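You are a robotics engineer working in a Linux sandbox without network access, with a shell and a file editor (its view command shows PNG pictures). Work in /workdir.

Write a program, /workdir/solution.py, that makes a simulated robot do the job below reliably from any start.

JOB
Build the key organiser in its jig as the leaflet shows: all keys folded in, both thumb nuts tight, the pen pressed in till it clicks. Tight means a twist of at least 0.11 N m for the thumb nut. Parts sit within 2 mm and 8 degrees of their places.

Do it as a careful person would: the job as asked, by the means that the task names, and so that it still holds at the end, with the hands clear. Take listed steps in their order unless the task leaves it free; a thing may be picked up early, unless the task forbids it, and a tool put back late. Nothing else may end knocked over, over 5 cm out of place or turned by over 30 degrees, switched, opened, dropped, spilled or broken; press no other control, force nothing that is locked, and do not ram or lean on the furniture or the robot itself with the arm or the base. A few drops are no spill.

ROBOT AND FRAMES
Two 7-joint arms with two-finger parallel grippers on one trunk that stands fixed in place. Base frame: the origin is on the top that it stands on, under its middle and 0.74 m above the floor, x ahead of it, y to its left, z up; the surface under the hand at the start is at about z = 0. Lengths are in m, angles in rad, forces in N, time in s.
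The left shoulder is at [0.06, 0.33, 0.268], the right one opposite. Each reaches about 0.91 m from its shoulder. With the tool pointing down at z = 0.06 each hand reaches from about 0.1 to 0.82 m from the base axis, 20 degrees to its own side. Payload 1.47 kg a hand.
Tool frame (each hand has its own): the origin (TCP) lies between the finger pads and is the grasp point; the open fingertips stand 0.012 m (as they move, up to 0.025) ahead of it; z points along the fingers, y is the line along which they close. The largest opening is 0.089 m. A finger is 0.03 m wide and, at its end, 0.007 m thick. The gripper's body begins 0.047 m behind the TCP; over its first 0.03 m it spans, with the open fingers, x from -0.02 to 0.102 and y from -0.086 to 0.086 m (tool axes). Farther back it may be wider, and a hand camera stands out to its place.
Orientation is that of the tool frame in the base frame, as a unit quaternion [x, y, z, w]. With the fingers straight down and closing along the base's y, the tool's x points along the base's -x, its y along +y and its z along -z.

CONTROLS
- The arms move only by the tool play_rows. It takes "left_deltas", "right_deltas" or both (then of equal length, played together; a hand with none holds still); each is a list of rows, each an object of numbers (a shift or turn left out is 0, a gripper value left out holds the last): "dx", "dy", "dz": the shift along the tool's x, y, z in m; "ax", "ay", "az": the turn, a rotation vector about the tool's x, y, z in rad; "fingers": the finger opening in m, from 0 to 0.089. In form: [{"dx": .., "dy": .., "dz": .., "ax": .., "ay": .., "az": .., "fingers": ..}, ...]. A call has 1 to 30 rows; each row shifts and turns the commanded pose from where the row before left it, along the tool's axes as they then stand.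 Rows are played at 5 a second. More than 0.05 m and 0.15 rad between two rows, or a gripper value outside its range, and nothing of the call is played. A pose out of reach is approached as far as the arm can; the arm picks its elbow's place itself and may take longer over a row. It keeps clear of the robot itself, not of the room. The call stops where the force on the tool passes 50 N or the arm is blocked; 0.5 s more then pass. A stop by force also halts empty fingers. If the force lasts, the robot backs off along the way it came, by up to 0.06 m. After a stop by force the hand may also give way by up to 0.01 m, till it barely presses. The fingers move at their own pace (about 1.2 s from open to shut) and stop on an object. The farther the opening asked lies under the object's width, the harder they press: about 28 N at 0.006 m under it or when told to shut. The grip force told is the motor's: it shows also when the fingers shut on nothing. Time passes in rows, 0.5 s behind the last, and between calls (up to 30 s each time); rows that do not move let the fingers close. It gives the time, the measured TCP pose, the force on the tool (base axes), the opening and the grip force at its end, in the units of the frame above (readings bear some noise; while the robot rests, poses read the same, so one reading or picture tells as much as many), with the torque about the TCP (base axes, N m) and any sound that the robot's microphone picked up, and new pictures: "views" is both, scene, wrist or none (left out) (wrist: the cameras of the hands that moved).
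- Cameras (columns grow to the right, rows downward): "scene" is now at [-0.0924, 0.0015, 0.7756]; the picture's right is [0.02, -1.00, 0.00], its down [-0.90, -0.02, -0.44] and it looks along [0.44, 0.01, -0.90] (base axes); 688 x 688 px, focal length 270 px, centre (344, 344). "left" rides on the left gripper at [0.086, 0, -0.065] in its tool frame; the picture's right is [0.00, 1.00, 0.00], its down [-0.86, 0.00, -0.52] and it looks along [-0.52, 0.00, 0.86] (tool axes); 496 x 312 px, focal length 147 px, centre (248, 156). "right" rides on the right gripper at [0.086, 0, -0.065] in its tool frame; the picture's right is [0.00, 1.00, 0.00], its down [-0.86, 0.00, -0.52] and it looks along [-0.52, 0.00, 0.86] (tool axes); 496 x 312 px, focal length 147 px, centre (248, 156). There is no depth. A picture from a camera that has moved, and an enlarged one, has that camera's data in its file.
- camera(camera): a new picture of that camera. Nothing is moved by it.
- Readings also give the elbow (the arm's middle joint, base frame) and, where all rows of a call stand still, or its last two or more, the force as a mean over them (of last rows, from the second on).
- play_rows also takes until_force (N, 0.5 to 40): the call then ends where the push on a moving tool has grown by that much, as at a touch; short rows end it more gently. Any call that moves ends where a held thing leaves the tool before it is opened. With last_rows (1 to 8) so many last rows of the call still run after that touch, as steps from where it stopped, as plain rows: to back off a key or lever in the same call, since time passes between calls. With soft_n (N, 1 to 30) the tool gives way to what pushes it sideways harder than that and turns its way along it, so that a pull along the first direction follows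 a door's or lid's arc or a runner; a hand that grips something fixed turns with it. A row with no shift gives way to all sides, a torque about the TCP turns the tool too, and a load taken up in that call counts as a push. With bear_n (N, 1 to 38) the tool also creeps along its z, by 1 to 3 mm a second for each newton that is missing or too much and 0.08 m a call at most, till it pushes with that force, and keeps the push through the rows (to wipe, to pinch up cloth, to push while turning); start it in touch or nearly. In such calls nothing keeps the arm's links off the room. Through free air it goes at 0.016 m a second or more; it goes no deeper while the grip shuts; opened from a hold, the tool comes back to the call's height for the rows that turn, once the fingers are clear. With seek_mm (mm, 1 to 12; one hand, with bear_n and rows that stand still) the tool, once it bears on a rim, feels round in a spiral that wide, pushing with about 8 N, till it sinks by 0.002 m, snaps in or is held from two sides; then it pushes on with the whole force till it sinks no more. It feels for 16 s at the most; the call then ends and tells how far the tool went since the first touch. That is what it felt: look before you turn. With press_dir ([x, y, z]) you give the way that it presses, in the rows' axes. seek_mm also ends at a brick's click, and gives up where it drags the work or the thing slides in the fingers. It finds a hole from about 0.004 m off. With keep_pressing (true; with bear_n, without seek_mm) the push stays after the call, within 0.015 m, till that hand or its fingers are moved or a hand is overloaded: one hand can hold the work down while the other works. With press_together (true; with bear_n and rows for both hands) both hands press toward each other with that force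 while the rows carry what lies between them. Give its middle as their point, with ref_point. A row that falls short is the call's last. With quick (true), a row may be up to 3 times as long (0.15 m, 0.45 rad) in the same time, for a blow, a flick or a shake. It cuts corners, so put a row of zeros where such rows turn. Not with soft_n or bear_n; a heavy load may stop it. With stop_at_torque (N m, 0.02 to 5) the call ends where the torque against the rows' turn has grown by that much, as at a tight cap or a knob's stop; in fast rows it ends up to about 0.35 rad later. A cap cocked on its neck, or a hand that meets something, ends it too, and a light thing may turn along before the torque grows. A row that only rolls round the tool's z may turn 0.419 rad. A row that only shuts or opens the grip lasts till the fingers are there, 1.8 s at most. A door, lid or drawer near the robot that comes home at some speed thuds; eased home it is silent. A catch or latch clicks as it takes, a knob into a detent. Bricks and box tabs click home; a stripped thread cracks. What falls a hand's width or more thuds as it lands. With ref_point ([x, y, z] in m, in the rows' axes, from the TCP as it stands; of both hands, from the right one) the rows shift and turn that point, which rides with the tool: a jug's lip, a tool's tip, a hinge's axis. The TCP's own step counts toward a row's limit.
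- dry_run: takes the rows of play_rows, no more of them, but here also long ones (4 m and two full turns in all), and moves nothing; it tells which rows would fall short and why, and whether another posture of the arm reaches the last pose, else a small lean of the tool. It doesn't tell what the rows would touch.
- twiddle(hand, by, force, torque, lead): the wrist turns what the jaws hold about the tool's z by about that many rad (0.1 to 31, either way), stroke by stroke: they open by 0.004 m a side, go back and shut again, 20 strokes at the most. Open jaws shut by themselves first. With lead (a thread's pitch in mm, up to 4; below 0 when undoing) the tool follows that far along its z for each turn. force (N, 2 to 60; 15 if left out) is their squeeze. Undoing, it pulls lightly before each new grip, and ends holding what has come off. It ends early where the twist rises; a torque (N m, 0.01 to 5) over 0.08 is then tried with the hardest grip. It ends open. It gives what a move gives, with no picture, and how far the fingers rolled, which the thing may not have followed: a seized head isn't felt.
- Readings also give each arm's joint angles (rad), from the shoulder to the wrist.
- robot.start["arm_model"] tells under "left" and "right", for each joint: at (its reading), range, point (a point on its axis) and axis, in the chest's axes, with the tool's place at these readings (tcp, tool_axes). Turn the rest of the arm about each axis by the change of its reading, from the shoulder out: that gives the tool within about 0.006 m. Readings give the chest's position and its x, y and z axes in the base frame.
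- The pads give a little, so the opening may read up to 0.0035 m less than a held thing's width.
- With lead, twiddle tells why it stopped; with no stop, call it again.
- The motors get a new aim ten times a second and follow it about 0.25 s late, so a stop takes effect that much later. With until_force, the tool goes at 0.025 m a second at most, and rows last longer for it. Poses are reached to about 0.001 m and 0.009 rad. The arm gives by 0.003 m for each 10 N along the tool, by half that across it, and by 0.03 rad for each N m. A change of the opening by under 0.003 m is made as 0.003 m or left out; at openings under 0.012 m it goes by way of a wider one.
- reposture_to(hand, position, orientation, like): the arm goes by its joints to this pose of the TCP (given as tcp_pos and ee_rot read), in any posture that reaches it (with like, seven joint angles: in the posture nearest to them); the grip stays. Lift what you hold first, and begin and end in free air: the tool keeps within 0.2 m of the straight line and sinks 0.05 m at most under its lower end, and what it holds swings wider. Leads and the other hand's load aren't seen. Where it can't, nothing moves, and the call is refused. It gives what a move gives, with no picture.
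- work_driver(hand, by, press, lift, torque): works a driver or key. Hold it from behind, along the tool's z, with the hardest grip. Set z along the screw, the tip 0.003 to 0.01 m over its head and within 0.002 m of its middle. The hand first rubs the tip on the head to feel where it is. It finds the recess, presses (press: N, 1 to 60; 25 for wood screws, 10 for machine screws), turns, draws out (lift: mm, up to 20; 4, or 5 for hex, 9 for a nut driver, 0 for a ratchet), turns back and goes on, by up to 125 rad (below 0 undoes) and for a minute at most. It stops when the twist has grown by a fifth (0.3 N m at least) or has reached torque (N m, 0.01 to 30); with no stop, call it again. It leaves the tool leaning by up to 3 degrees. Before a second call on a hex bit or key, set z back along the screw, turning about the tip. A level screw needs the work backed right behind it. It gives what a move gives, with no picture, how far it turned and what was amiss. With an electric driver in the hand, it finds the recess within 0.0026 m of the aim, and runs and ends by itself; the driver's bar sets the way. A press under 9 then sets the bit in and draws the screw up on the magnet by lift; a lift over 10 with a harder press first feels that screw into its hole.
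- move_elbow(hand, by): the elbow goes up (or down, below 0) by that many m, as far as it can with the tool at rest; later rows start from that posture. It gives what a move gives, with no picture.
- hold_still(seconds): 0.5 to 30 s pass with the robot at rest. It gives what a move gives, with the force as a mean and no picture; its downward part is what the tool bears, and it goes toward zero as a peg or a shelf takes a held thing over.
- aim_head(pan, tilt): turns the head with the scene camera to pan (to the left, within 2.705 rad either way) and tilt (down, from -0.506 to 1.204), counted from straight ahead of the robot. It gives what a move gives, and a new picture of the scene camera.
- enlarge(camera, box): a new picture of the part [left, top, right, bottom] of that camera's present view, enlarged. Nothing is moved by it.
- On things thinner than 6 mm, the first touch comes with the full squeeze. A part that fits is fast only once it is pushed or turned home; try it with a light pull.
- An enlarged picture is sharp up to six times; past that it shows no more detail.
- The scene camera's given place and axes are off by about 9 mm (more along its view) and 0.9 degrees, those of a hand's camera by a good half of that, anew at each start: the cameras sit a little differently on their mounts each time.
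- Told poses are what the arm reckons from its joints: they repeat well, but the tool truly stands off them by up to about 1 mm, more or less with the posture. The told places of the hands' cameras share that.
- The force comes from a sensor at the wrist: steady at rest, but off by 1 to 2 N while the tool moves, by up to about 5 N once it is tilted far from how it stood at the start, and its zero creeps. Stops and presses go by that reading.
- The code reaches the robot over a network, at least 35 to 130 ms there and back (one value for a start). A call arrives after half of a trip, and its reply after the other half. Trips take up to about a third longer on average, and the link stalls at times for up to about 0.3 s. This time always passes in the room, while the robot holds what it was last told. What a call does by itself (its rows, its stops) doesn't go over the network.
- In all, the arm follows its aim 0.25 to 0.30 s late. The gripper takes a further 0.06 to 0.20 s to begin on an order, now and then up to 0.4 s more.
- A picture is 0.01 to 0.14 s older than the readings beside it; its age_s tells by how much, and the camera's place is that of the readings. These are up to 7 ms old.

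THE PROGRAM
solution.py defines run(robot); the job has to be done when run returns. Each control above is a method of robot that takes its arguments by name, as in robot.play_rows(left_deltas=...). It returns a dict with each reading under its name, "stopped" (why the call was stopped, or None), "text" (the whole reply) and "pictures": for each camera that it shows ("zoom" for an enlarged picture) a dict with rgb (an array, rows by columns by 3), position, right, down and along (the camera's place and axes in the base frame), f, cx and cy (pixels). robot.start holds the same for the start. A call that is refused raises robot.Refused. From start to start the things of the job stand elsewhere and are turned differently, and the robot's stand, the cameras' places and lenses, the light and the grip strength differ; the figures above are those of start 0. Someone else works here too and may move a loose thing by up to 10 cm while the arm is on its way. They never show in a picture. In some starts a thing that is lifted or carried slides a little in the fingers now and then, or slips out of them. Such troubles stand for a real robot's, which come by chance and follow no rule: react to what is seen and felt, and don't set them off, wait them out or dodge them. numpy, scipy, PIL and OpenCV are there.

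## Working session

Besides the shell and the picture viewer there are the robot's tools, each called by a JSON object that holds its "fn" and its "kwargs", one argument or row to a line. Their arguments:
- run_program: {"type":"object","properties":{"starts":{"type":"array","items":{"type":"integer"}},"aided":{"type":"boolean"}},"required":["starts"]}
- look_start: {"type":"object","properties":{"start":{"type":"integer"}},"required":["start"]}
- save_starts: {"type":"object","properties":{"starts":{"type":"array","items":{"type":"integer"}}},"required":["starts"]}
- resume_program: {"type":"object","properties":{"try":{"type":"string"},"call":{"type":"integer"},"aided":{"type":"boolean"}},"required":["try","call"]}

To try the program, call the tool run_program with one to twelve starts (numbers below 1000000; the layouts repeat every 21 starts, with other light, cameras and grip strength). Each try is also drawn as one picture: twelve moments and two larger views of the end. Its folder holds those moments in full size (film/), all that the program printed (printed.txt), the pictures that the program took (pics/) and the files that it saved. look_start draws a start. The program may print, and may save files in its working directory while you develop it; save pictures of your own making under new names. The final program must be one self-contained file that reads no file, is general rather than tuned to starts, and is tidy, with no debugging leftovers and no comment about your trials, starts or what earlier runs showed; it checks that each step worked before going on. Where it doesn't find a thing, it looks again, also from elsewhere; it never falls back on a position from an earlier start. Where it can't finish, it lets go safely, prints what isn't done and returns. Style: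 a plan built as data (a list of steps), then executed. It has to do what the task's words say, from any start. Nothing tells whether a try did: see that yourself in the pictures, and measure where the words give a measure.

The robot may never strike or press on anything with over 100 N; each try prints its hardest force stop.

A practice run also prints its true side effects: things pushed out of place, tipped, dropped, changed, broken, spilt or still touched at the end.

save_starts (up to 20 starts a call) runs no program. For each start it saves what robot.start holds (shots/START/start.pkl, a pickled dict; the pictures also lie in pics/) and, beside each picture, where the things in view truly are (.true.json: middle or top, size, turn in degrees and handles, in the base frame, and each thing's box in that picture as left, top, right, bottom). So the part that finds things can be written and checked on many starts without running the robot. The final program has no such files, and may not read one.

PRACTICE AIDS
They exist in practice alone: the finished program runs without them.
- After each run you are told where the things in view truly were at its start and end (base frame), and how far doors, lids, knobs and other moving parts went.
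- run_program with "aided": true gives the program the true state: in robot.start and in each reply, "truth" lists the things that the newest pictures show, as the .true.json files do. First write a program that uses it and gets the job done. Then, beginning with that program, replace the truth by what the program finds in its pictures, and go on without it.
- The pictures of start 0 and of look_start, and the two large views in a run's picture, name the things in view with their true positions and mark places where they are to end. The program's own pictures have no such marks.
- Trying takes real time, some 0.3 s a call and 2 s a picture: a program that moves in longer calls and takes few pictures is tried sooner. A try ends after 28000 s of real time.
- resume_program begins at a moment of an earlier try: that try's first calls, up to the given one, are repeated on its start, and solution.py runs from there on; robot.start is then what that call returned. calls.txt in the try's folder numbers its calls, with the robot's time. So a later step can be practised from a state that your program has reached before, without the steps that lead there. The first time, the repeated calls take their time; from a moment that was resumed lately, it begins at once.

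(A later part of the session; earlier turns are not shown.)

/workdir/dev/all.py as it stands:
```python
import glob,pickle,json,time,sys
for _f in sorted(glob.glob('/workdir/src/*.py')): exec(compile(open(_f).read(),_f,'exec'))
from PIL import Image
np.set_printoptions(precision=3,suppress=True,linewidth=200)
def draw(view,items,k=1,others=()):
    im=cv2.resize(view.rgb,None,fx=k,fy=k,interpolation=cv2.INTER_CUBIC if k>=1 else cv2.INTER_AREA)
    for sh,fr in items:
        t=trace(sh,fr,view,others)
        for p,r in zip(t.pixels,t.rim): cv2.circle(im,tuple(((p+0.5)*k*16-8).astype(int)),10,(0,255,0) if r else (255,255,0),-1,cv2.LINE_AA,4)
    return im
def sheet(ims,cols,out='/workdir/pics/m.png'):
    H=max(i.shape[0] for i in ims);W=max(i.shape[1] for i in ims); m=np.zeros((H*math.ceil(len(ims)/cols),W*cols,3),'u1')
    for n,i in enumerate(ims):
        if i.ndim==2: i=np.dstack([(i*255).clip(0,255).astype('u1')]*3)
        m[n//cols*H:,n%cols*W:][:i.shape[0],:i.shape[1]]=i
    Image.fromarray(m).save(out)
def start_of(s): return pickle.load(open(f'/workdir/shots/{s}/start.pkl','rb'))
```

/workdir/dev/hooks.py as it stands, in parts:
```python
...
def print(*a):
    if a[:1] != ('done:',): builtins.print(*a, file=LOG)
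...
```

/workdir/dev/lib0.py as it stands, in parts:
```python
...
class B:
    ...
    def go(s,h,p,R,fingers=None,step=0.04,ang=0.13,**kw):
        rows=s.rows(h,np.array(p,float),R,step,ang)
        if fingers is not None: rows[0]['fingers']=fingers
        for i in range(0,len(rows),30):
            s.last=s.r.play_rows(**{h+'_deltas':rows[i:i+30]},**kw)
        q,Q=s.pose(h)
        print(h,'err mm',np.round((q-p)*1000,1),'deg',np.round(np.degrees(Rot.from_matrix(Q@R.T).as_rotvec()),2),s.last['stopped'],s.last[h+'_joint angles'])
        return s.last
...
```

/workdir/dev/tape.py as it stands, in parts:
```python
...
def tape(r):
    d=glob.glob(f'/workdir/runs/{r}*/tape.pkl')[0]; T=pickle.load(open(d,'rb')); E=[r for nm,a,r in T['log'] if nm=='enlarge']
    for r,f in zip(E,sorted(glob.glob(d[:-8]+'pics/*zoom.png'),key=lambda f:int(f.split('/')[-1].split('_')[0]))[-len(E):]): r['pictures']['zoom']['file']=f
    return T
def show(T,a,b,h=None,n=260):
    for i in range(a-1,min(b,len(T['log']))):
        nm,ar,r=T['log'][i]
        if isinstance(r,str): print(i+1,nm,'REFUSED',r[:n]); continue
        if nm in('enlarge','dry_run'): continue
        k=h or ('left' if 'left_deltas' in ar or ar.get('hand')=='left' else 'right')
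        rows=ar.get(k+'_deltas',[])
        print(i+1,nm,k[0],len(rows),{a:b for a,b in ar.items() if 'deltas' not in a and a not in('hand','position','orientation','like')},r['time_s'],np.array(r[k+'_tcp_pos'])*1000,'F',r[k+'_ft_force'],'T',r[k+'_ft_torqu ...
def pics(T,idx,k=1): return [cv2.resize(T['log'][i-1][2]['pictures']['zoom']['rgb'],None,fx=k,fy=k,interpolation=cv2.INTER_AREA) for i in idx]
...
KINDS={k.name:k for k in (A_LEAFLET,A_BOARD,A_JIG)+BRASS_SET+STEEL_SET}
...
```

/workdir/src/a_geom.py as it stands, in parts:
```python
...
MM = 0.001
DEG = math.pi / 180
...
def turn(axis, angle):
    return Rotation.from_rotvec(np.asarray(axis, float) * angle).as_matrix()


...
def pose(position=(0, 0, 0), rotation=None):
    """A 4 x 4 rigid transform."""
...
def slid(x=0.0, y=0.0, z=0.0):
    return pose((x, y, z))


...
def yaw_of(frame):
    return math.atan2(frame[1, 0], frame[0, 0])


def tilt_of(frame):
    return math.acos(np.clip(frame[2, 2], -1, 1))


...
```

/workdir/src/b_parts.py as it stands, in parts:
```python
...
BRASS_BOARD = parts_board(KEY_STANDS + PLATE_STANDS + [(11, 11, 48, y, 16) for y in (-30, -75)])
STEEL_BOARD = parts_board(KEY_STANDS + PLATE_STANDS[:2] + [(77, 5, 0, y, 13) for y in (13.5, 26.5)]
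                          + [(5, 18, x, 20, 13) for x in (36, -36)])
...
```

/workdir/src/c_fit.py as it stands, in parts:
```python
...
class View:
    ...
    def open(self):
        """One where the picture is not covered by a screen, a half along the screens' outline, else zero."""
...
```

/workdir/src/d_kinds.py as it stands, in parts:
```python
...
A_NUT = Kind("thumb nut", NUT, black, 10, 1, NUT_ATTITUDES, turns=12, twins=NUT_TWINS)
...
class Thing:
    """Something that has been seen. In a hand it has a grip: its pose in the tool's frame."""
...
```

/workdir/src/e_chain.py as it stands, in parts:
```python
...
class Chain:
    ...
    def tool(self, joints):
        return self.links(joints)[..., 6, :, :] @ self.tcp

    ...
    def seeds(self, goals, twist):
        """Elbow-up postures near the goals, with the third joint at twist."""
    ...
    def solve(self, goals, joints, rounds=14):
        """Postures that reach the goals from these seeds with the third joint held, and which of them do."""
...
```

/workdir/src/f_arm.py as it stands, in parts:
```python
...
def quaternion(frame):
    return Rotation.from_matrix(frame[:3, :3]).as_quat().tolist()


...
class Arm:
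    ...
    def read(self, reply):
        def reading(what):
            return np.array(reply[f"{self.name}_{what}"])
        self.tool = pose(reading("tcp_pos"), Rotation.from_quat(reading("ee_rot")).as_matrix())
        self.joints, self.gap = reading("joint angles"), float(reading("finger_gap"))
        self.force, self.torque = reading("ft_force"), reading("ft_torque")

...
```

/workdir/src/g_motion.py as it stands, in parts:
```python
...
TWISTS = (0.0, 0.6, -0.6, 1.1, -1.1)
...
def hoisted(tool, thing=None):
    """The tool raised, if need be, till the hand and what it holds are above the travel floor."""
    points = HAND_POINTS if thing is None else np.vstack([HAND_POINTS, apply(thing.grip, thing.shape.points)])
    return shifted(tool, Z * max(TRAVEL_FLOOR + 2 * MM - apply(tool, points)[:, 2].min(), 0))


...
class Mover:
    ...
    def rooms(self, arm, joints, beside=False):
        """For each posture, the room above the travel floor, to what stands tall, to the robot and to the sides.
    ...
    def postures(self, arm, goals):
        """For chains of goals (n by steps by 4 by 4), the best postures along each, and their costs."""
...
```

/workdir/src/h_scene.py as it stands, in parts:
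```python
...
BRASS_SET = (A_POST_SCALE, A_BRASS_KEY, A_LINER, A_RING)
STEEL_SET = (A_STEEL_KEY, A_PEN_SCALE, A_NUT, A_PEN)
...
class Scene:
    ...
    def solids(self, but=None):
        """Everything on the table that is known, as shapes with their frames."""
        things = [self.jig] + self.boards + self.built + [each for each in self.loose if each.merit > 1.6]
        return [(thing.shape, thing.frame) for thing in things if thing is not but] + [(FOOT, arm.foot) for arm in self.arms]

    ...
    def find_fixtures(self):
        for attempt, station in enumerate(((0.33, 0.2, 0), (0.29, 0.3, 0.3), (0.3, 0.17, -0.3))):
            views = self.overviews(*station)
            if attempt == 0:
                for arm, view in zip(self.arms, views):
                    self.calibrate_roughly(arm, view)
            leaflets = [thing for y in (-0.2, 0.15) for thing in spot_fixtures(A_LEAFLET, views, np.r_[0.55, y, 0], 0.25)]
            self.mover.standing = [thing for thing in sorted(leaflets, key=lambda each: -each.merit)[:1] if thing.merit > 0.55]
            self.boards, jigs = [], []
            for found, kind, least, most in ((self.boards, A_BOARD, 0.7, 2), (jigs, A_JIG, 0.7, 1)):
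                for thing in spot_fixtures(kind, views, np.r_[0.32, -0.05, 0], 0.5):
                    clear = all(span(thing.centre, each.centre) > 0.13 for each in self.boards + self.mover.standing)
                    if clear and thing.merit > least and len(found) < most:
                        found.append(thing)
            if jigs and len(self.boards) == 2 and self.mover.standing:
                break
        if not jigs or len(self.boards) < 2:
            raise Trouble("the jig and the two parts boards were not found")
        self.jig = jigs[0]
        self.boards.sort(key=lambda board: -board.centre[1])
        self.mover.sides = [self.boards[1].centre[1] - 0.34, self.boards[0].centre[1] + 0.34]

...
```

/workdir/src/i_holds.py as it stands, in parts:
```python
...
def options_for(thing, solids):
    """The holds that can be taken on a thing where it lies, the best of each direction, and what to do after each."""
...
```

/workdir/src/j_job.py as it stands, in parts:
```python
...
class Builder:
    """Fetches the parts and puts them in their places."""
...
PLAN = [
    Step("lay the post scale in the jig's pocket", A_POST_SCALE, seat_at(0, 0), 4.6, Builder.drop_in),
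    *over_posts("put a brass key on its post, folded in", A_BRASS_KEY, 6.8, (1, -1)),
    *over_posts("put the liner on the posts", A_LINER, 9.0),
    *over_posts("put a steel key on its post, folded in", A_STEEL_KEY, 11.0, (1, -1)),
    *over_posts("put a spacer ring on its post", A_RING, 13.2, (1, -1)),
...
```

{"fn": "run_program", "kwargs": {
  "starts": [0,1,2,3,4,5,6,7],
  "aided": true
}}

```text
start 0: the program ran to its end; ended at 471 s after 385 calls; force stops 0; side effects: none; picture: runs/025_start0/film.png
truly, at the start (base frame, m): key jig middle [0.259, 0.101, 0.009], turned -45.0 degrees; post scale middle [0.359, 0.305, 0.03], turned -81.0 degrees; brass door key middle [0.28, 0.358, 0.017], turned -90.0 degrees; brass door key middle [0.235, 0.358, 0.017], turned -90.0 degrees; steel door key middle [0.28, -0.182, 0.017], turned -90.0 degrees; steel door key middle [0.235, -0.182, 0.017], turned -90.0 degrees; liner plate middle [0.33, 0.33, 0.017], turned -90.0 degrees; spacer ring middle [0.28, 0.282, 0.018], turned -90.0 degrees; spacer ring middle [0.235, 0.282, 0.018], turned -90.0 degrees; pen scale middle [0.38, -0.21, 0.02], turned -90.0 degrees; thumb nut middle [0.197, -0.19, 0.008], turned -164.0 degrees; thumb nut middle [0.199, -0.272, 0.01], turned 180.0 degrees; mini pen middle [0.33, -0.209, 0.015], turned -90.0 degrees; key organiser leaflet middle [0.535, 0.118, 0.133], turned -92.0 degrees; key organiser parts board middle [0.31, 0.33, 0.009], turned -90.0 degrees; key organiser parts board middle [0.31, -0.21, 0.008], turned -90.0 degrees
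truly, at the end (base frame, m): key jig middle [0.259, 0.101, 0.009], turned -45.0 degrees; post scale middle [0.26, 0.101, 0.029], turned 135.0 degrees; brass door key middle [0.237, 0.123, 0.021], turned -45.0 degrees; brass door key middle [0.281, 0.079, 0.021], turned 135.0 degrees; steel door key middle [0.238, 0.122, 0.025], turned -45.0 degrees; steel door key middle [0.282, 0.079, 0.025], turned 135.0 degrees; liner plate middle [0.26, 0.101, 0.023], turned -45.0 degrees; spacer ring middle [0.226, 0.135, 0.028], turned -75.0 degrees; spacer ring middle [0.293, 0.068, 0.028], turned -75.0 degrees; pen scale middle [0.26, 0.1, 0.033], turned -45.0 degrees; thumb nut middle [0.197, -0.19, 0.008], turned -164.0 degrees; thumb nut middle [0.199, -0.272, 0.01], turned 180.0 degrees; mini pen middle [0.33, -0.209, 0.015], turned -90.0 degrees; key organiser parts board middle [0.31, -0.21, 0.008], turned -90.0 degrees
END NOT DONE: press the pen in till it clicks

start 1: the program ran to its end; ended at 369 s after 336 calls; force stops 0; side effects: none; picture: runs/025_start1/film.png
truly, at the start (base frame, m): key jig middle [0.39, -0.212, 0.009], turned -97.0 degrees; post scale middle [0.354, 0.142, 0.023], turned 146.0 degrees; brass door key middle [0.325, 0.081, 0.017], turned -101.0 degrees; brass door key middle [0.28, 0.09, 0.017], turned -101.0 degrees; steel door key middle [0.32, -0.423, 0.017], turned -88.0 degrees; steel door key middle [0.275, -0.424, 0.017], turned -88.0 degrees; liner plate middle [0.368, 0.044, 0.017], turned -101.0 degrees; spacer ring middle [0.31, 0.007, 0.018], turned -101.0 degrees; spacer ring middle [0.266, 0.015, 0.018], turned -101.0 degrees; pen scale middle [0.42, -0.448, 0.02], turned -88.0 degrees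; thumb nut middle [0.254, -0.372, 0.014], turned -93.0 degrees; mini pen middle [0.254, -0.555, 0.003], turned 0.0 degrees; key organiser leaflet middle [0.586, -0.209, 0.133], turned -91.0 degrees; key organiser parts board middle [0.349, 0.048, 0.009], turned -101.0 degrees
truly, at the end (base frame, m): key jig middle [0.39, -0.212, 0.009], turned -97.0 degrees; post scale middle [0.39, -0.212, 0.029], turned 83.0 degrees; brass door key middle [0.394, -0.181, 0.021], turned -98.0 degrees; brass door key middle [0.387, -0.243, 0.021], turned 82.0 degrees; steel door key middle [0.394, -0.181, 0.025], turned -97.0 degrees; steel door key middle [0.386, -0.242, 0.025], turned 83.0 degrees; liner plate middle [0.39, -0.213, 0.023], turned -98.0 degrees; spacer ring middle [0.397, -0.166, 0.028], turned -112.0 degrees; pen scale middle [0.39, -0.211, 0.033], turned -97.0 degrees; thumb nut middle [0.321, -0.513, 0.014], turned -64.0 degrees; thumb nut middle [0.254, -0.372, 0.014], turned -93.0 degrees; mini pen middle [0.254, -0.555, 0.003], turned 0.0 degrees; key organiser parts board middle [0.35, -0.45, 0.008], turned -88.0 degrees; key organiser parts board middle [0.349, 0.048, 0.009], turned -101.0 degrees; key organiser leaflet middle [0.586, -0.209, 0.133], turned -91.0 degrees
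END NOT DONE: press the pen in till it clicks

start 2: the program ran to its end; ended at 314 s after 241 calls; force stops 0; side effects: none; picture: runs/025_start2/film.png
truly, at the start (base frame, m): key jig middle [0.235, 0.142, 0.009], turned -55.0 degrees; post scale middle [0.257, 0.342, 0.028], turned 91.0 degrees; brass door key middle [0.267, 0.379, 0.014], turned -97.0 degrees; brass door key middle [0.233, 0.38, 0.017], turned -89.0 degrees; steel door key middle [0.282, -0.199, 0.017], turned -90.0 degrees; steel door key middle [0.237, -0.199, 0.017], turned -90.0 degrees; liner plate middle [0.328, 0.353, 0.017], turned -89.0 degrees; spacer ring middle [0.235, 0.304, 0.018], turned -89.0 degrees; pen scale middle [0.382, -0.226, 0.02], turned -90.0 degrees; thumb nut middle [0.198, -0.219, 0.008], turned 70.0 degrees; thumb nut middle [0.389, -0.133, 0.008], turned -100.0 degrees; mini pen middle [0.295, -0.277, 0.011], turned -111.0 degrees; key organiser leaflet middle [0.537, 0.062, 0.133], turned -89.0 degrees; key organiser parts board middle [0.309, 0.353, 0.009], turned -89.0 degrees; key organiser parts board middle [0.312, -0.226, 0.008], turned -90.0 degrees
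truly, at the end (base frame, m): key jig middle [0.235, 0.142, 0.009], turned -55.0 degrees; post scale middle [0.236, 0.142, 0.029], turned 125.0 degrees; brass door key middle [0.267, 0.379, 0.014], turned -97.0 degrees; brass door key middle [0.218, 0.166, 0.021], turned -55.0 degrees; liner plate middle [0.329, 0.353, 0.017], turned -89.0 degrees; spacer ring middle [0.272, 0.304, 0.015], turned -90.0 degrees; spacer ring middle [0.235, 0.304, 0.018], turned -89.0 degrees; pen scale middle [0.382, -0.226, 0.02], turned -90.0 degrees; thumb nut middle [0.198, -0.219, 0.008], turned 70.0 degrees; thumb nut middle [0.389, -0.133, 0.008], turned -100.0 degrees; key organiser parts board middle [0.309, 0.353, 0.009], turned -89.0 degrees; key organiser leaflet middle [0.537, 0.062, 0.133], turned -89.0 degrees
END NOT DONE: press the pen in till it clicks

start 3: the program ran to its end; ended at 829 s after 475 calls; force stops 0; side effects: none; picture: runs/025_start3/film.png
truly, at the start (base frame, m): key jig middle [0.264, -0.204, 0.009], turned -34.0 degrees; post scale middle [0.306, 0.113, 0.028], turned -88.0 degrees; brass door key middle [0.282, 0.158, 0.019], turned -91.0 degrees; brass door key middle [0.235, 0.158, 0.017], turned -90.0 degrees; steel door key middle [0.28, -0.382, 0.017], turned -90.0 degrees; steel door key middle [0.235, -0.382, 0.017], turned -90.0 degrees; liner plate middle [0.33, 0.13, 0.017], turned -90.0 degrees; pen scale middle [0.38, -0.41, 0.02], turned -90.0 degrees; thumb nut middle [0.244, -0.452, 0.014], turned 100.0 degrees; thumb nut middle [0.272, -0.513, 0.01], turned -8.0 degrees; mini pen middle [0.33, -0.409, 0.015], turned -90.0 degrees; key organiser leaflet middle [0.538, -0.084, 0.133], turned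 -87.0 degrees; key organiser parts board middle [0.31, 0.13, 0.009], turned -90.0 degrees
truly, at the end (base frame, m): key jig middle [0.263, -0.203, 0.009], turned -34.0 degrees; post scale middle [0.262, -0.203, 0.029], turned 146.0 degrees; liner plate middle [0.263, -0.204, 0.023], turned -34.0 degrees; pen scale middle [0.263, -0.204, 0.034], turned -33.0 degrees; thumb nut middle [0.223, -0.177, 0.044], turned -149.0 degrees; thumb nut middle [0.301, -0.23, 0.044], turned -85.0 degrees; mini pen middle [0.262, -0.203, 0.04], turned -33.0 degrees; key organiser parts board middle [0.31, -0.41, 0.008], turned -90.0 degrees; key organiser leaflet middle [0.538, -0.084, 0.133], turned -87.0 degrees; key organiser parts board middle [0.31, 0.13, 0.009], turned -90.0 degrees
END  #471 bore 24 {'seek_mm': 3} [ 262.2 -203.7   64.3] [-0.6  0.6 -0.6] err [ 0.47 -0.35 -1.3 ] t0 y-33.0

start 4: the program ran to its end; ended at 853 s after 455 calls; force stops 0; side effects: none; picture: runs/025_start4/film.png
truly, at the start (base frame, m): key jig middle [0.283, 0.108, 0.009], turned -19.0 degrees; post scale middle [0.416, 0.357, 0.027], turned 178.0 degrees; brass door key middle [0.28, 0.358, 0.017], turned -90.0 degrees; brass door key middle [0.235, 0.358, 0.017], turned -90.0 degrees; steel door key middle [0.28, -0.182, 0.017], turned -90.0 degrees; steel door key middle [0.235, -0.182, 0.017], turned -90.0 degrees; liner plate middle [0.33, 0.33, 0.017], turned -90.0 degrees; spacer ring middle [0.28, 0.282, 0.018], turned -90.0 degrees; spacer ring middle [0.235, 0.282, 0.018], turned -90.0 degrees; pen scale middle [0.38, -0.21, 0.02], turned -90.0 degrees; thumb nut middle [0.267, -0.294, 0.014], turned -37.0 degrees; thumb nut middle [0.197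, -0.24, 0.008], turned -16.0 degrees; mini pen middle [0.425, -0.22, 0.003], turned 85.0 degrees; key organiser leaflet middle [0.541, 0.088, 0.133], turned -91.0 degrees; key organiser parts board middle [0.31, -0.21, 0.008], turned -90.0 degrees; key organiser parts board middle [0.31, 0.33, 0.009], turned -90.0 degrees
truly, at the end (base frame, m): key jig middle [0.283, 0.108, 0.009], turned -19.0 degrees; post scale middle [0.283, 0.108, 0.029], turned 162.0 degrees; brass door key middle [0.254, 0.118, 0.021], turned -19.0 degrees; brass door key middle [0.312, 0.098, 0.021], turned 161.0 degrees; steel door key middle [0.253, 0.118, 0.025], turned -20.0 degrees; steel door key middle [0.312, 0.098, 0.025], turned 161.0 degrees; liner plate middle [0.282, 0.108, 0.023], turned 161.0 degrees; spacer ring middle [0.238, 0.123, 0.028], turned -148.0 degrees; spacer ring middle [0.327, 0.093, 0.028], turned -110.0 degrees; pen scale middle [0.282, 0.108, 0.034], turned -19.0 degrees; thumb nut middle [0.327, 0.093, 0.044], turned -65.0 degrees; thumb nut middle [0.238, 0.123, 0.044], turned -8.0 degrees; mini pen middle [0.425, -0.22, 0.003], turned 85.0 degrees; key organiser parts board middle [0.31, -0.21, 0.008], turned -90.0 degrees; key organiser leaflet middle [0.541, 0.088, 0.133], turned -91.0 degrees
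END NOT DONE: press the pen in till it clicks

start 5: the program ran to its end; ended at 607 s after 437 calls; force stops 0; side effects: none; picture: runs/025_start5/film.png
truly, at the start (base frame, m): key jig middle [0.198, -0.065, 0.009], turned -56.0 degrees; post scale middle [0.15, 0.149, 0.023], turned 77.0 degrees; brass door key middle [0.23, 0.208, 0.017], turned -90.0 degrees; brass door key middle [0.185, 0.208, 0.017], turned -90.0 degrees; steel door key middle [0.23, -0.332, 0.017], turned -90.0 degrees; steel door key middle [0.185, -0.332, 0.017], turned -90.0 degrees; liner plate middle [0.28, 0.18, 0.017], turned -90.0 degrees; spacer ring middle [0.23, 0.132, 0.018], turned -90.0 degrees; spacer ring middle [0.179, 0.135, 0.016], turned -98.0 degrees; pen scale middle [0.33, -0.36, 0.02], turned -90.0 degrees; thumb nut middle [0.146, -0.382, 0.008], turned -129.0 degrees; thumb nut middle [0.26, -0.438, 0.014], turned -117.0 degrees; mini pen middle [0.28, -0.359, 0.015], turned -90.0 degrees; key organiser leaflet middle [0.51, -0.037, 0.133], turned -88.0 degrees; key organiser parts board middle [0.26, 0.18, 0.009], turned -90.0 degrees; key organiser parts board middle [0.26, -0.36, 0.008], turned -90.0 degrees
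truly, at the end (base frame, m): key jig middle [0.198, -0.065, 0.009], turned -56.0 degrees; post scale middle [0.113, 0.155, 0.008], turned 74.0 degrees; brass door key middle [0.23, 0.208, 0.017], turned -90.0 degrees; brass door key middle [0.2, 0.21, 0.015], turned -56.0 degrees; steel door key middle [0.23, -0.332, 0.017], turned -90.0 degrees; steel door key middle [0.185, -0.332, 0.017], turned -90.0 degrees; liner plate middle [0.28, 0.18, 0.017], turned -90.0 degrees; spacer ring middle [0.23, 0.132, 0.018], turned -90.0 degrees; spacer ring middle [0.179, 0.135, 0.016], turned -98.0 degrees; pen scale middle [0.33, -0.36, 0.02], turned -90.0 degrees; thumb nut middle [0.146, -0.382, 0.008], turned -129.0 degrees; thumb nut middle [0.26, -0.438, 0.014], turned -117.0 degrees; mini pen middle [0.28, -0.359, 0.015], turned -90.0 degrees; key organiser parts board middle [0.26, -0.36, 0.008], turned -90.0 degrees; key organiser parts board middle [0.26, 0.18, 0.009], turned -90.0 degrees; key organiser leaflet middle [0.51, -0.037, 0.133], turned -88.0 degrees
END NOT DONE: press the pen in till it clicks

start 6: the program ran to its end; ended at 850 s after 464 calls; force stops 0; side effects: none; picture: runs/025_start6/film.png
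truly, at the start (base frame, m): key jig middle [0.171, -0.062, 0.009], turned -43.0 degrees; post scale middle [0.179, 0.271, 0.026], turned 58.0 degrees; brass door key middle [0.227, 0.207, 0.017], turned -91.0 degrees; brass door key middle [0.182, 0.207, 0.017], turned -91.0 degrees; steel door key middle [0.209, -0.298, 0.017], turned -99.0 degrees; steel door key middle [0.165, -0.292, 0.017], turned -99.0 degrees; liner plate middle [0.276, 0.178, 0.017], turned -91.0 degrees; spacer ring middle [0.226, 0.131, 0.018], turned -91.0 degrees; spacer ring middle [0.181, 0.131, 0.018], turned -91.0 degrees; pen scale middle [0.304, -0.341, 0.02], turned -99.0 degrees; thumb nut middle [0.367, -0.45, 0.006], turned -48.0 degrees; mini pen middle [0.229, -0.372, 0.011], turned -98.0 degrees; key organiser leaflet middle [0.493, -0.11, 0.133], turned -88.0 degrees; key organiser parts board middle [0.256, 0.178, 0.009], turned -91.0 degrees; key organiser parts board middle [0.235, -0.33, 0.008], turned -99.0 degrees
truly, at the end (base frame, m): key jig middle [0.171, -0.062, 0.009], turned -43.0 degrees; pen scale middle [0.171, -0.063, 0.034], turned -43.0 degrees; thumb nut middle [0.205, -0.095, 0.044], turned 59.0 degrees; thumb nut middle [0.137, -0.03, 0.044], turned 120.0 degrees; mini pen middle [0.172, -0.064, 0.04], turned 137.0 degrees; key organiser leaflet middle [0.493, -0.11, 0.133], turned -88.0 degrees; key organiser parts board middle [0.256, 0.178, 0.009], turned -91.0 degrees; key organiser parts board middle [0.235, -0.33, 0.008], turned -99.0 degrees
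END  #461 bore 24 {} [171.1 -63.2  70.2] [-2.9 10.  20.9] None

start 7: the program ran to its end; ended at 711 s after 385 calls; force stops 0; side effects: none; picture: runs/025_start7/film.png
truly, at the start (base frame, m): key jig middle [0.253, -0.176, 0.009], turned 138.0 degrees; post scale middle [0.339, 0.09, 0.026], turned 175.0 degrees; brass door key middle [0.278, 0.186, 0.017], turned -94.0 degrees; brass door key middle [0.233, 0.189, 0.017], turned -94.0 degrees; steel door key middle [0.262, -0.338, 0.017], turned -94.0 degrees; steel door key middle [0.217, -0.335, 0.017], turned -94.0 degrees; liner plate middle [0.326, 0.153, 0.025], turned -94.0 degrees; spacer ring middle [0.273, 0.11, 0.018], turned -94.0 degrees; pen scale middle [0.36, -0.372, 0.02], turned -94.0 degrees; thumb nut middle [0.257, -0.414, 0.014], turned -94.0 degrees; thumb nut middle [0.204, -0.43, 0.014], turned 107.0 degrees; mini pen middle [0.271, -0.464, 0.007], turned 172.0 degrees; key organiser leaflet middle [0.56, -0.045, 0.133], turned -91.0 degrees; key organiser parts board middle [0.306, 0.156, 0.009], turned -94.0 degrees; key organiser parts board middle [0.29, -0.368, 0.008], turned -94.0 degrees
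truly, at the end (base frame, m): key jig middle [0.253, -0.176, 0.009], turned 138.0 degrees; post scale middle [0.253, -0.176, 0.029], turned 138.0 degrees; liner plate middle [0.253, -0.175, 0.023], turned -42.0 degrees; pen scale middle [0.253, -0.176, 0.034], turned -41.0 degrees; thumb nut middle [0.218, -0.144, 0.044], turned -109.0 degrees; thumb nut middle [0.204, -0.43, 0.014], turned 107.0 degrees; mini pen middle [0.271, -0.464, 0.007], turned 172.0 degrees; key organiser parts board middle [0.29, -0.368, 0.008], turned -94.0 degrees; key organiser parts board middle [0.306, 0.156, 0.009], turned -94.0 degrees; key organiser leaflet middle [0.56, -0.045, 0.133], turned -91.0 degrees
END NOT DONE: press the pen in till it clicks
```

```bash
cd /workdir; ls runs | tail -8
```

```text
025_start0
025_start1
025_start2
025_start3
025_start4
025_start5
025_start6
025_start7
```

```bash
cd /workdir; cat > dev/lg <<'E'
#!/bin/bash
# dev/lg RUN [all] : the log without routine lines
for d in /workdir/runs/$1*; do echo "== $(basename $d)"; if [ -n "$2" ]; then grep -v "NOT DONE" $d/log.txt; else grep -v -E "NOT DONE|^done|jig True|confirm|closed gap|held \[|stock|seated True|lies True|over (left|right) fit|lowered to [0-5]\.|fixtures|twiddle|went since|it sank" $d/log.txt; fi | cut -c1-${W:-150} | uniq -c | sed 's/^ *1 //' | tr '\n' '|' | sed -E 's/(STEP [0-9]+\|)+(STEP [0-9]+\|)/\2/g' | tr '|' '\n' ; done
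E
dev/lg 025
```

```text
== 025_start0
STEP 0
the post scale caught on the pocket's rim
STEP 8
 #320 lowered to -0.4 of 15.8 F [-0.2  0.1  2.8] off [-0.24  0.57] t=337.6 err [-0.11 -0.07 -0.23] t2 y-45.0
STEP 9
      6 the right arm cannot make way
rss 553 calls 385 cpu 137 time 471.1
== 025_start1
STEP 8
 #289 lowered to -0.9 of 15.8 F [-0.7  0.9  2.5] off [0.38 0.23] t=309.4 err [-0.86 -1.48 -1.49] t1 y-97.0
STEP 9
      6 the place is out of reach
rss 587 calls 336 cpu 73 time 368.9
== 025_start2
STEP 0
the post scale caught on the pocket's rim
STEP 2
      3 there is no room to take the brass key
      3 the brass key is not where it was seen
rss 638 calls 241 cpu 79 time 313.7
== 025_start3
STEP 7
 #286 lowered to 18.8 of 18.8 F [-0.9  1.   0.1] off [ 0.44 -0.12] t=323.1 err [-0.05  1.13  1.12] t0 y-139.0
 #287 bore 6 {'seek_mm': 3} [ 299.9 -224.8   52. ] [-0.7  0.2  0.9] err [-0.14  1.27  1.26] t1 y-139.0
STEP 8
 #323 lowered to -0.9 of 15.8 F [-1.2  0.5  1.3] off [-0.32 -0.51] t=352.6 err [-0.18 -0.21 -0.21] t1 y-35.0
STEP 9
the fingers did not close on the thumb nut as they should
STEP 10
 #388 over right lay cost 5.9 w20 lean30 floor [-0.94 -0.03 -0.08  2.48  0.35  1.14  0.46]
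 #407 laid thumb n 2.14 [341, -81, 6] t0
 #439 seated False err [-3.8   2.32 -0.34] t0 y-84.0
STEP 11
 #471 bore 24 {'seek_mm': 3} [ 262.2 -203.7   64.3] [-0.6  0.6 -0.6] err [ 0.47 -0.35 -1.3 ] t0 y-33.0
rss 608 calls 475 cpu 90 time 828.6
== 025_start4
STEP 8
 #291 lowered to -0.8 of 15.8 F [-0.3 -0.4  1.7] off [ 0.06 -0.44] t=314.0 err [ 0.42  0.75 -0.69] t1 y-18.0
STEP 9
 #301 over left lay cost 4.2 w20 lean2 floor [ 1.33  0.53  0.02  1.73 -0.04  0.88  1.3 ]
  #308 play_rows says ['left hand out of reach, approached as far as the arm can: row 2 (row 2: the arm would meet the other arm; short by 0.003 m and
 #320 laid thumb n 2.24 [281, -1, 6] t0
STEP 11
 #386 over left pass cost 5.6 w62 lean0 floor [ 0.94  0.83  0.04  1.23 -0.04  1.09 -2.22]
      4 there is no room to take the pen
 #436 over left pass cost 4.9 w62 lean20 floor [ 1.04  0.63  0.04  1.6  -0.46  0.76 -1.86]
      2 there is no room to take the pen
rss 619 calls 455 cpu 131 time 852.8
== 025_start5
STEP 0
  #34 reposture_to refused: it found no way there; nothing moved
  #36 reposture_to refused: it found no way there; nothing moved
  #76 play_rows stopped: stopped in row 2 (right hand): the held thing left the tool; the commanded pose is now the measured one
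the post scale slipped out of the fingers
the post scale is not where it was seen
the fingers did not close on the post scale as they should
the post scale is not where it was seen
      2 the fingers did not close on the post scale as they should
rss 537 calls 437 cpu 150 time 607.3
== 025_start6
STEP 1
 #87 lowered to 23.3 of 25.2 F [ 0.5 -0.8 -0.3] off [ 0.2  -0.03] t=125.0 err [ 0.5  -0.49 -1.27] t1 y-43.0
 #88 bore 6 {'seek_mm': 3} [138.5 -28.4  44.9] [0.  0.1 0.6] err [ 1.52 -1.01 -0.74] t1 y-43.0
STEP 8
 #307 lowered to -0.9 of 15.8 F [-0.2  0.5  2.5] off [-0.12 -0.44] t=350.9 err [ 0.17  0.32 -1.32] t1 y-44.0
 #312 lies False [0.61 0.61] [-0.54 -0.09 -2.41 -5.27  6.39 -0.05]
 #312 seated False err [-1.32  0.31  0.51] t0 y-44.0
STEP 9
 #320 over right lay cost 6.5 w20 lean30  [-1.21 -0.5   0.02  2.9   0.23  1.23  0.28]
 #341 laid thumb n 2.14 [320, -80, 6] t0
STEP 11
 #413 over right pass cost 3.6 w62 lean20 floor [-0.2  -0.5  -0.01  2.88 -0.03  1.11 -0.05]
 #440 handed over
 #450 bore 24 {'seek_mm': 3} [170.4 -64.8  64.9] [5.9 2.  7.8] err [-0.53  0.31  0.04] t2 y137.0
  #461 play_rows says ['heard: snap']
 #461 bore 24 {} [171.1 -63.2  70.2] [-2.9 10.  20.9] None
rss 605 calls 464 cpu 73 time 850.3
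== 025_start7
STEP 8
 #284 lowered to -0.6 of 15.8 F [-0.1 -1.4  3. ] off [-0.05 -1.05] t=335.2 err [ 0.1   1.13 -0.39] t3 y-42.0
STEP 9
 #314 lowered to 10.0 of 7.8 F [ 0.4 -0.1  0.9] off [0.4 0.4] t=364.6 err [ 1.27 -2.06  1.99] t1 y-76.0
 #315 bore 6 {'seek_mm': 2} [ 218.1 -145.1   70.6] [0.5 1.  0. ] err [ 1.11 -2.6   2.69] t0 y-76.0
STEP 10
      2 there is no room to take the thumb nut
      4 the place is out of reach
rss 529 calls 385 cpu 161 time 710.8
```

```bash
cd /workdir; export OMP_NUM_THREADS=1; cat src/e_chain.py; cat dev/replay.py; for s in 0 1; do dev/lg 025_start$s all | sed -n '/STEP 9/,$p' | head -12; done
```

```text
# ---------------------------------------------------------------- arm kinematics

COLUMN, MOVING, ARM, UPPER_ARM, WRIST_AND_HAND = slice(3), slice(3, None), slice(3, 11), slice(6), slice(8, None)


class Chain:
    """One arm's joints, with balls that stand for its links. Postures come in batches, seven angles each."""

    def __init__(self, model, chest):
        self.rest = np.array(model["at"])
        self.low, self.high = np.array(model["range"]).T
        self.points = apply(chest, model["point"])
        self.axes = unit(np.array(model["axis"]) @ chest[:3, :3].T)
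        self.skews = np.cross(np.eye(3), self.axes[:, None])
        self.tcp = chest @ pose(model["tcp"], Rotation.from_matrix(np.transpose(model["tool_axes"])).as_matrix())
        self.shoulder = self.points[1]
        elbow, wrist, flange = self.points[[3, 5, 6]]
        balls = [(0, self.shoulder * (1, 1, 0.15), 0.065), (0, self.shoulder * (1, 1, 0.55), 0.06),
                 (0, self.shoulder, 0.06), *[(0, self.shoulder + side * self.axes[1], 0.06) for side in (-0.058, 0.058)],
                 (1, (self.shoulder + self.points[2]) / 2, 0.06), (2, elbow, 0.08),
                 (3, (elbow + wrist) / 2, 0.06), (4, wrist, 0.055),
                 (5, flange - 0.09 * self.tcp[:3, 2], 0.05), (5, flange - 0.02 * self.tcp[:3, 2], 0.045)]
        balls += [(6, apply(self.tcp, place), radius) for place, radius in (
            ((0, 0, -0.1), 0.045), ((0.08, 0, -0.07), 0.035), ((0, 0.045, -0.045), 0.03),
            ((0, -0.045, -0.045), 0.03), ((0, 0, 0), 0.028))]
        self.owners, self.centres, self.radii = (np.array(column) for column in zip(*balls))

    def links(self, joints):
        """How each link is displaced from where it stood at the start."""
        angles = (joints - self.rest)[..., None, None]
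        moves = np.tile(np.eye(4), angles.shape[:-2] + (1, 1))
        moves[..., :3, :3] += np.sin(angles) * self.skews + (1 - np.cos(angles)) * (self.skews @ self.skews)
        moves[..., :3, 3] = self.points - (moves[..., :3, :3] @ self.points[..., None])[..., 0]
        for k in range(1, 7):
            moves[..., k, :, :] = moves[..., k - 1, :, :] @ moves[..., k, :, :]
        return moves

    def tool(self, joints):
        return self.links(joints)[..., 6, :, :] @ self.tcp

    def balls(self, joints):
        moves = self.links(joints)[..., self.owners, :, :]
        return (moves[..., :3, :3] @ self.centres[..., None])[..., 0] + moves[..., :3, 3]

    def seeds(self, goals, twist):
        """Elbow-up postures near the goals, with the third joint at twist."""
        joints = np.tile((0, -0.3, twist, 2.1, 0, 1.3, 0.0), (len(goals), 1))
        have, want = self.tool(joints[0])[:3, 3] - self.shoulder, goals[:, :3, 3] - self.shoulder
        joints[:, 0] = (np.arctan2(want[:, 1], want[:, 0]) - math.atan2(have[1], have[0])) * self.axes[0, 2]
        rest = self.tool(joints)[:, :3, :3].transpose(0, 2, 1) @ goals[:, :3, :3]
        roll = np.arctan2(rest[:, 1, 0] - rest[:, 0, 1], rest[:, 0, 0] + rest[:, 1, 1])
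        joints[:, 6] = roll * np.sign(self.axes[6] @ self.tcp[:3, 2])
        return joints

    def solve(self, goals, joints, rounds=14):
        """Postures that reach the goals from these seeds with the third joint held, and which of them do."""
        joints = np.array(joints, float)
        for _ in range(rounds):
            moves = self.links(joints)
            tool = moves[:, 6] @ self.tcp
            axes = (moves[..., :3, :3] @ self.axes[..., None])[..., 0]
            points = (moves[..., :3, :3] @ self.points[..., None])[..., 0] + moves[..., :3, 3]
            slopes = np.concatenate([np.cross(axes, tool[:, None, :3, 3] - points), 0.2 * axes], 2)
            slopes[:, 2] = 0
            miss = np.c_[goals[:, :3, 3] - tool[:, :3, 3],
                         0.1 * np.cross(tool[:, :3, :3], goals[:, :3, :3], axis=1).sum(2)]
            normal = slopes @ slopes.transpose(0, 2, 1) + 1e-5 * np.eye(7)
            step = np.linalg.solve(normal, slopes @ miss[..., None])[..., 0]
            joints += step / np.maximum(np.abs(step).max(1, keepdims=True) / 0.4, 1)
        joints[:, 6] = (joints[:, 6] + math.pi) % (2 * math.pi) - math.pi
        return joints, (np.linalg.norm(miss, axis=1) < 1 * MM) & (self.margins(joints).min(1) > 0.03)

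    def margins(self, joints):
        return np.minimum(joints - self.low, self.high - joints)

    def own_room(self, balls):
        """The least room between the wrist or hand and the arm's own foot and upper arm."""
        gaps = np.linalg.norm(balls[..., UPPER_ARM, None, :] - balls[..., None, WRIST_AND_HAND, :], axis=-1)
        return (gaps - self.radii[UPPER_ARM, None] - self.radii[WRIST_AND_HAND]).min((-1, -2))

    def room(self, balls, others, which=MOVING):
        """The least room between this arm's moving links and some of the other arm's balls."""
        gaps = np.linalg.norm(balls[..., MOVING, None, :] - others[which], axis=-1)
        return (gaps - self.radii[MOVING, None] - self.radii[which]).min((-1, -2))
# python3 dev/replay.py RUN : replays a run with the code it was run with; saves its views to runs/RUN/views.pkl
import sys,os,pickle,glob
import numpy as np
from PIL import Image
run=sys.argv[1]; d=f'/workdir/runs/{run}/'
T=pickle.load(open(d+'tape.pkl','rb'))
for r,f in zip([r for nm,a,r in T['log'] if nm=='enlarge'],sorted(glob.glob(d+'pics/*zoom.png'),key=lambda f:int(f.split('/')[-1].split('_')[0]))): r['pictures']['zoom']['rgb']=np.array(Image.open(f).convert('RGB'))
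for p in T['start']['pictures'].values(): p['rgb']=np.zeros(p['rgb'],'u1')
os.makedirs('/tmp/rp_'+run,exist_ok=True); os.chdir('/tmp/rp_'+run)
G={}; exec(compile(open(d+'solution.py').read(),'solution.py','exec'),G)
class Stub:
    class Refused(Exception): pass
    start=T['start']
    def __getattr__(s,n): raise SystemExit
G['TAPE']=tape=G['Tape'](Stub(),T,len(T['log']))
views=[]; snap=G['Arm'].snap
def rec(arm,*a,**k):
    v=snap(arm,*a,**k); h=arm.held
    views.append(dict(call=len(tape.log),arm=arm.name,gap=arm.gap,view=v,why=sys._getframe(1).f_code.co_name,held=h and h.kind.name,grip=h and h.grip.copy(),
        built=[(t.kind.name,t.seat) for t in B[0].scene.built],jig=B[0].scene.jig and B[0].scene.jig.frame.copy()))
    return v
G['Arm'].snap=rec
B=[]; init=G['Builder'].__init__
def i2(s,*a): B.append(s); init(s,*a)
G['Builder'].__init__=i2
import resource,time
if len(sys.argv)>2:
    import tracemalloc; tracemalloc.start(); peak={}; cpu={}
    def watch(holder,name):
        f=holder[name] if isinstance(holder,dict) else getattr(holder,name)
        def g(*a,**k):
            base=tracemalloc.get_traced_memory()[0]; tracemalloc.reset_peak(); t=time.process_time()
            try: return f(*a,**k)
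            finally: peak[name]=max(peak.get(name,0),(tracemalloc.get_traced_memory()[1]-base)>>20); cpu[name]=round(cpu.get(name,0)+time.process_time()-t,1)
        holder.__setitem__(name,g) if isinstance(holder,dict) else setattr(holder,name,g)
    for n in ('clearances','propose','search','refine','likeness'): watch(G,n)
    for n in ('postures','way'): watch(G['Mover'],n)
    import atexit; atexit.register(lambda: print(peak,cpu,'now',tracemalloc.get_traced_memory()[0]>>20,'rss',resource.getrusage(0).ru_maxrss>>10))
try: G['_run'](tape)
except BaseException as e: print('ended',repr(e),len(tape.log))
for e in views:
    v=e.pop('view'); e.update(rgb=v.rgb,camera=v.camera,focal=v.focal,centre=v.centre+.5,tool=v.tool)
pickle.dump(views,open(d+'views.pkl','wb')); print(run,len(views),'views')
STEP 9
the right arm cannot make way
 #335 stock ['pen 2.35 [331, -211, 15] t0', 'thumb n 2.17 [198, -191, 11] t21', 'thumb n 1.98 [199, -273, 9] t54']
the right arm cannot make way
 #344 stock ['pen 2.34 [331, -211, 15] t0', 'thumb n 2.08 [200, -273, 10] t51', 'thumb n 1.99 [197, -191, 10] t0']
 #347 over left fit cost 0.2 w20 lean0 floor [ 1.26  0.39  0.06  1.93 -0.03  0.82 -0.23]
 #354 confirm left thumb n 2.10 [197, -191, 8] t22 178 err [-0.17 -0.77  0.15] t21 y-164.0
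the right arm cannot make way
 #364 stock ['pen 2.34 [331, -211, 15] t0', 'thumb n 2.16 [197, -191, 11] t22', 'thumb n 2.14 [199, -273, 10] t53']
the right arm cannot make way
 #373 stock ['pen 2.23 [331, -211, 15] t0', 'thumb n 2.12 [198, -191, 11] t22', 'thumb n 2.11 [200, -273, 11] t52']
the right arm cannot make way
STEP 9
the place is out of reach
 #302 stock ['thumb n 2.45 [320, -513, 14] t0', 'thumb n 1.99 [253, -372, 14] t0']
the place is out of reach
 #310 stock ['thumb n 2.48 [320, -513, 14] t0', 'thumb n 2.04 [253, -372, 14] t0']
the place is out of reach
 #318 stock ['thumb n 2.48 [320, -513, 14] t0', 'thumb n 2.06 [253, -372, 14] t0']
the place is out of reach
 #326 stock ['thumb n 2.48 [320, -513, 14] t0', 'thumb n 2.04 [253, -372, 14] t0']
the place is out of reach
 #334 stock ['thumb n 2.41 [320, -513, 14] t0', 'thumb n 1.94 [253, -372, 14] t0']
the place is out of reach
```

```bash
cd /workdir; export OMP_NUM_THREADS=1; cat > dev/kin.py <<'E'
# kinematic stand-in for the robot: planning tests without pictures
exec(open('/workdir/dev/tape.py').read())
import copy
def unpack(d):
    t=Thing(KINDS[d['kind']],d['frame'].copy(),d['merit']); t.seat=d['seat']
    if d['shape']: t.shape=dict(B=BRASS_BOARD,S=STEEL_BOARD)[d['shape']]
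    return t
class Kin:
    class Refused(Exception): pass
    def __init__(s,start,reply=None):
        s.start=dict(start); s.start['pictures']={k:dict(p,rgb=np.zeros(p['rgb'] if isinstance(p['rgb'],tuple) else p['rgb'].shape,'u1')) for k,p in start['pictures'].items()}
        s.r=dict(reply or start); s.n=0; s.low=9
    def attach(s,b):
        s.b=b; s.arm={a.name:a for a in b.arms}
        for a in b.arms: a.read(s.r); a.aim=a.tool
    def put(s,h,tool,j):
        s.r=dict(s.r); s.r.update({h+'_tcp_pos':tool[:3,3].tolist(),h+'_ee_rot':quaternion(tool),h+'_joint angles':list(j),'stopped':None,'text':''}); s.n+=1; return s.r
    def reposture_to(s,hand,position,orientation,like): return s.put(hand,pose(position,Rotation.from_quat(orientation).as_matrix()),like)
    def walk(s,a):
        h='left' if 'left_deltas' in a else 'right'; arm=s.arm[h]; t=pose(s.r[h+'_tcp_pos'],Rotation.from_quat(s.r[h+'_ee_rot']).as_matrix()); j=np.array([s.r[h+'_joint angles']]); ok=True; gap=None
        for row in a[h+'_deltas']:
            t=t@pose([row.get(c,0) for c in('dx','dy','dz')],turn([row.get(c,0) for c in('ax','ay','az')],1)); gap=row.get('fingers',gap)
        j,re=arm.chain.solve(t[None],j)
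        return h,t,j[0],bool(re[0]),gap
    def dry_run(s,**a): return dict(text='' if s.walk(a)[3] else 'short')
    def play_rows(s,**a):
        h,t,j,ok,gap=s.walk(a)
        if not ok: s.short=getattr(s,'short',0)+1
        r=s.put(h,t,j)
        if gap is not None: r[h+'_finger_gap']=gap or getattr(s,'width',0)
        return r
    def hold_still(s,**a): return dict(s.r,stopped=None)
def builder_at(T,step,call=None):
    st=[x for x in T['states'] if x['step']==step][0]; call=call or st['call']
    reply=next(r for nm,a,r in T['log'][:call][::-1] if nm not in('enlarge','dry_run') and not isinstance(r,str))
    k=Kin(T['start'],reply); b=Builder(k,PLAN); k.attach(b); c=b.scene
    for a,m in zip(c.arms,st['mounts']): a.mount=m
    c.jig,c.base,c.mover.sides=unpack(st['jig']),st['base'],st['sides']
    c.boards,c.loose,c.built,c.mover.standing=([unpack(d) for d in st[x]] for x in('boards','loose','built','standing'))
    for bd in c.boards: c.homes.update(dict.fromkeys(BRASS_SET if bd.shape is BRASS_BOARD else STEEL_SET,bd))
    for t in c.built: c.wanted[t.kind]-=1
    return b,k
def brief(t): return f'{t.kind.name[:7]} {t.merit:.2f} {(t.centre * 1000).round().astype(int).tolist()} t{tilt_of(t.frame) / DEG:.0f} y{yaw_of(t.frame)/DEG:.0f}'
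def why(b,arm,chain):
    goals=np.array([chain]); out=[]
    for tw in TWISTS:
        j=arm.chain.seeds(goals[:,0],tw); row=[]
        for s in range(len(chain)):
            j,re=arm.chain.solve(goals[:,s],j); row.append((int(re[0]),(b.mover.rooms(arm,j)[0,1:]*1000).round().tolist()))
        out.append(row[-1])
    return out
E
python3 - <<'E'
exec(open('/workdir/dev/kin.py').read())
for run in ('025_start1','025_start0'):
    T=tape(run); b,k=builder_at(T,9); c=b.scene
    print([brief(t) for t in c.loose+c.mover.standing+[c.jig]],c.mover.sides)
    for th in c.loose:
        if th.kind is not A_NUT: continue
        O=options_for(th,c.solids(th)); print(brief(th),[(round(o.cost,1),o.use) for o in O[:14]],len(O))
        chains=[[hoisted(o.tool@slid(z=-40*MM)),o.tool@slid(z=-14*MM),o.tool] for o in O[:20]]
        for a in b.arms: print(a.name,b.mover.postures(a,np.array(chains))[1].round(1)); print('  ',why(b,a,chains[0]))
E
```

```text
['pen 2.24 [254, -555, 3] t90 y-0', 'thumb n 2.01 [320, -512, 14] t0 y-0', 'thumb n 1.91 [253, -372, 14] t0 y-0', 'leaflet 0.77 [585, -210, 132] t0 y89', 'jig 1.23 [389, -212, 9] t0 y83'] [np.float64(-0.7908309376281558), np.float64(0.38765991896917246)]
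thumb n 2.01 [320, -512, 14] t0 y-0 [(np.float64(0.0), 'fit'), (np.float64(0.0), 'fit'), (np.float64(0.0), 'fit'), (np.float64(0.0), 'fit'), (np.float64(0.0), 'fit'), (np.float64(0.0), 'fit'), (np.float64(0.0), 'fit'), (np.float64(0.0), 'fit'), (np.float64(0.0), 'fit'), (np.float64(0.0), 'fit'), (np.float64(0.0), 'fit'), (np.float64(0.0), 'fit')] 12
left [inf inf inf inf inf inf inf inf inf inf inf inf]
   [(0, [127.0, 80.0, -19.0]), (0, [110.0, 87.0, -19.0]), (0, [137.0, 70.0, -20.0]), (0, [107.0, 87.0, -26.0]), (0, [128.0, 64.0, -13.0])]
right [0.  0.2 0.1 0.1 0.1 0.  0.  0.  0.  0.3 0.8 0. ]
   [(1, [85.0, 127.0, 226.0]), (1, [85.0, 100.0, 226.0]), (1, [85.0, 100.0, 226.0]), (1, [85.0, 79.0, 226.0]), (1, [85.0, 79.0, 226.0])]
thumb n 1.91 [253, -372, 14] t0 y-0 [(np.float64(0.0), 'fit'), (np.float64(0.0), 'fit'), (np.float64(0.0), 'fit'), (np.float64(0.0), 'fit'), (np.float64(0.0), 'fit'), (np.float64(0.0), 'fit'), (np.float64(0.0), 'fit'), (np.float64(0.0), 'fit'), (np.float64(0.0), 'fit'), (np.float64(0.0), 'fit'), (np.float64(0.0), 'fit'), (np.float64(0.0), 'fit')] 12
left [inf inf inf inf inf inf inf inf inf inf inf inf]
   [(0, [145.0, 61.0, -18.0]), (0, [144.0, 63.0, -28.0]), (0, [144.0, 52.0, -11.0]), (0, [144.0, 64.0, -24.0]), (0, [146.0, 39.0, -6.0])]
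right [inf inf inf inf inf inf inf inf inf inf inf inf]
   [(0, [143.0, 8.0, 344.0]), (0, [143.0, -3.0, 351.0]), (0, [143.0, -3.0, 335.0]), (1, [143.0, -13.0, 365.0]), (1, [143.0, -13.0, 248.0])]
['thumb n 2.41 [197, -190, 11] t21 y176', 'pen 2.26 [331, -210, 14] t0 y-90', 'thumb n 2.12 [199, -272, 9] t51 y-180', 'leaflet 0.77 [538, 118, 132] t0 y88', 'jig 0.97 [260, 100, 10] t0 y135'] [np.float64(-0.5504027615161584), np.float64(0.650768328323978)]
thumb n 2.41 [197, -190, 11] t21 y176 [(np.float64(0.2), 'fit'), (np.float64(0.2), 'fit'), (np.float64(0.2), 'fit'), (np.float64(0.2), 'fit'), (np.float64(0.2), 'fit'), (np.float64(0.2), 'fit'), (np.float64(0.2), 'fit'), (np.float64(0.2), 'fit'), (np.float64(0.4), 'fit'), (np.float64(0.4), 'fit'), (np.float64(0.4), 'fit'), (np.float64(0.4), 'fit')] 12
left [0.1 0.1 0.6 0.1 0.  0.5 0.  0.6 inf 0.4 0.1 0. ]
   [(1, [163.0, 43.0, 252.0]), (1, [87.0, 43.0, 224.0]), (1, [173.0, 43.0, 237.0]), (1, [120.0, 43.0, 210.0]), (1, [173.0, 43.0, 216.0])]
right [inf inf inf inf inf inf inf inf inf inf inf inf]
   [(0, [173.0, -29.0, 14.0]), (0, [173.0, -37.0, 23.0]), (0, [173.0, -25.0, -29.0]), (0, [173.0, -50.0, 34.0]), (0, [173.0, -13.0, 103.0])]
thumb n 2.12 [199, -272, 9] t51 y-180 [(np.float64(4.7), 'lay'), (np.float64(5.5), 'lay'), (np.float64(5.6), 'lay'), (np.float64(5.9), 'lay'), (np.float64(5.9), 'lay'), (np.float64(5.9), 'lay'), (np.float64(6.8), 'lay'), (np.float64(6.8), 'lay'), (np.float64(6.8), 'lay'), (np.float64(6.8), 'lay'), (np.float64(7.5), 'lay'), (np.float64(8.5), 'lay')] 12
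left [0.2 1.6 0.  0.3 inf 0.  0.2 inf 0.2 0.  0.1 0.1]
   [(1, [138.0, 26.0, 203.0]), (1, [123.0, 26.0, 203.0]), (1, [138.0, 26.0, 203.0]), (1, [138.0, 26.0, 203.0]), (1, [138.0, 20.0, 203.0])]
right [inf inf inf inf inf 0.2 0.1 inf 0.9 0.  1.2 1.1]
   [(0, [138.0, -55.0, 24.0]), (0, [138.0, -51.0, 55.0]), (0, [138.0, -51.0, -5.0]), (0, [138.0, -51.0, 103.0]), (0, [138.0, -51.0, -56.0])]
```

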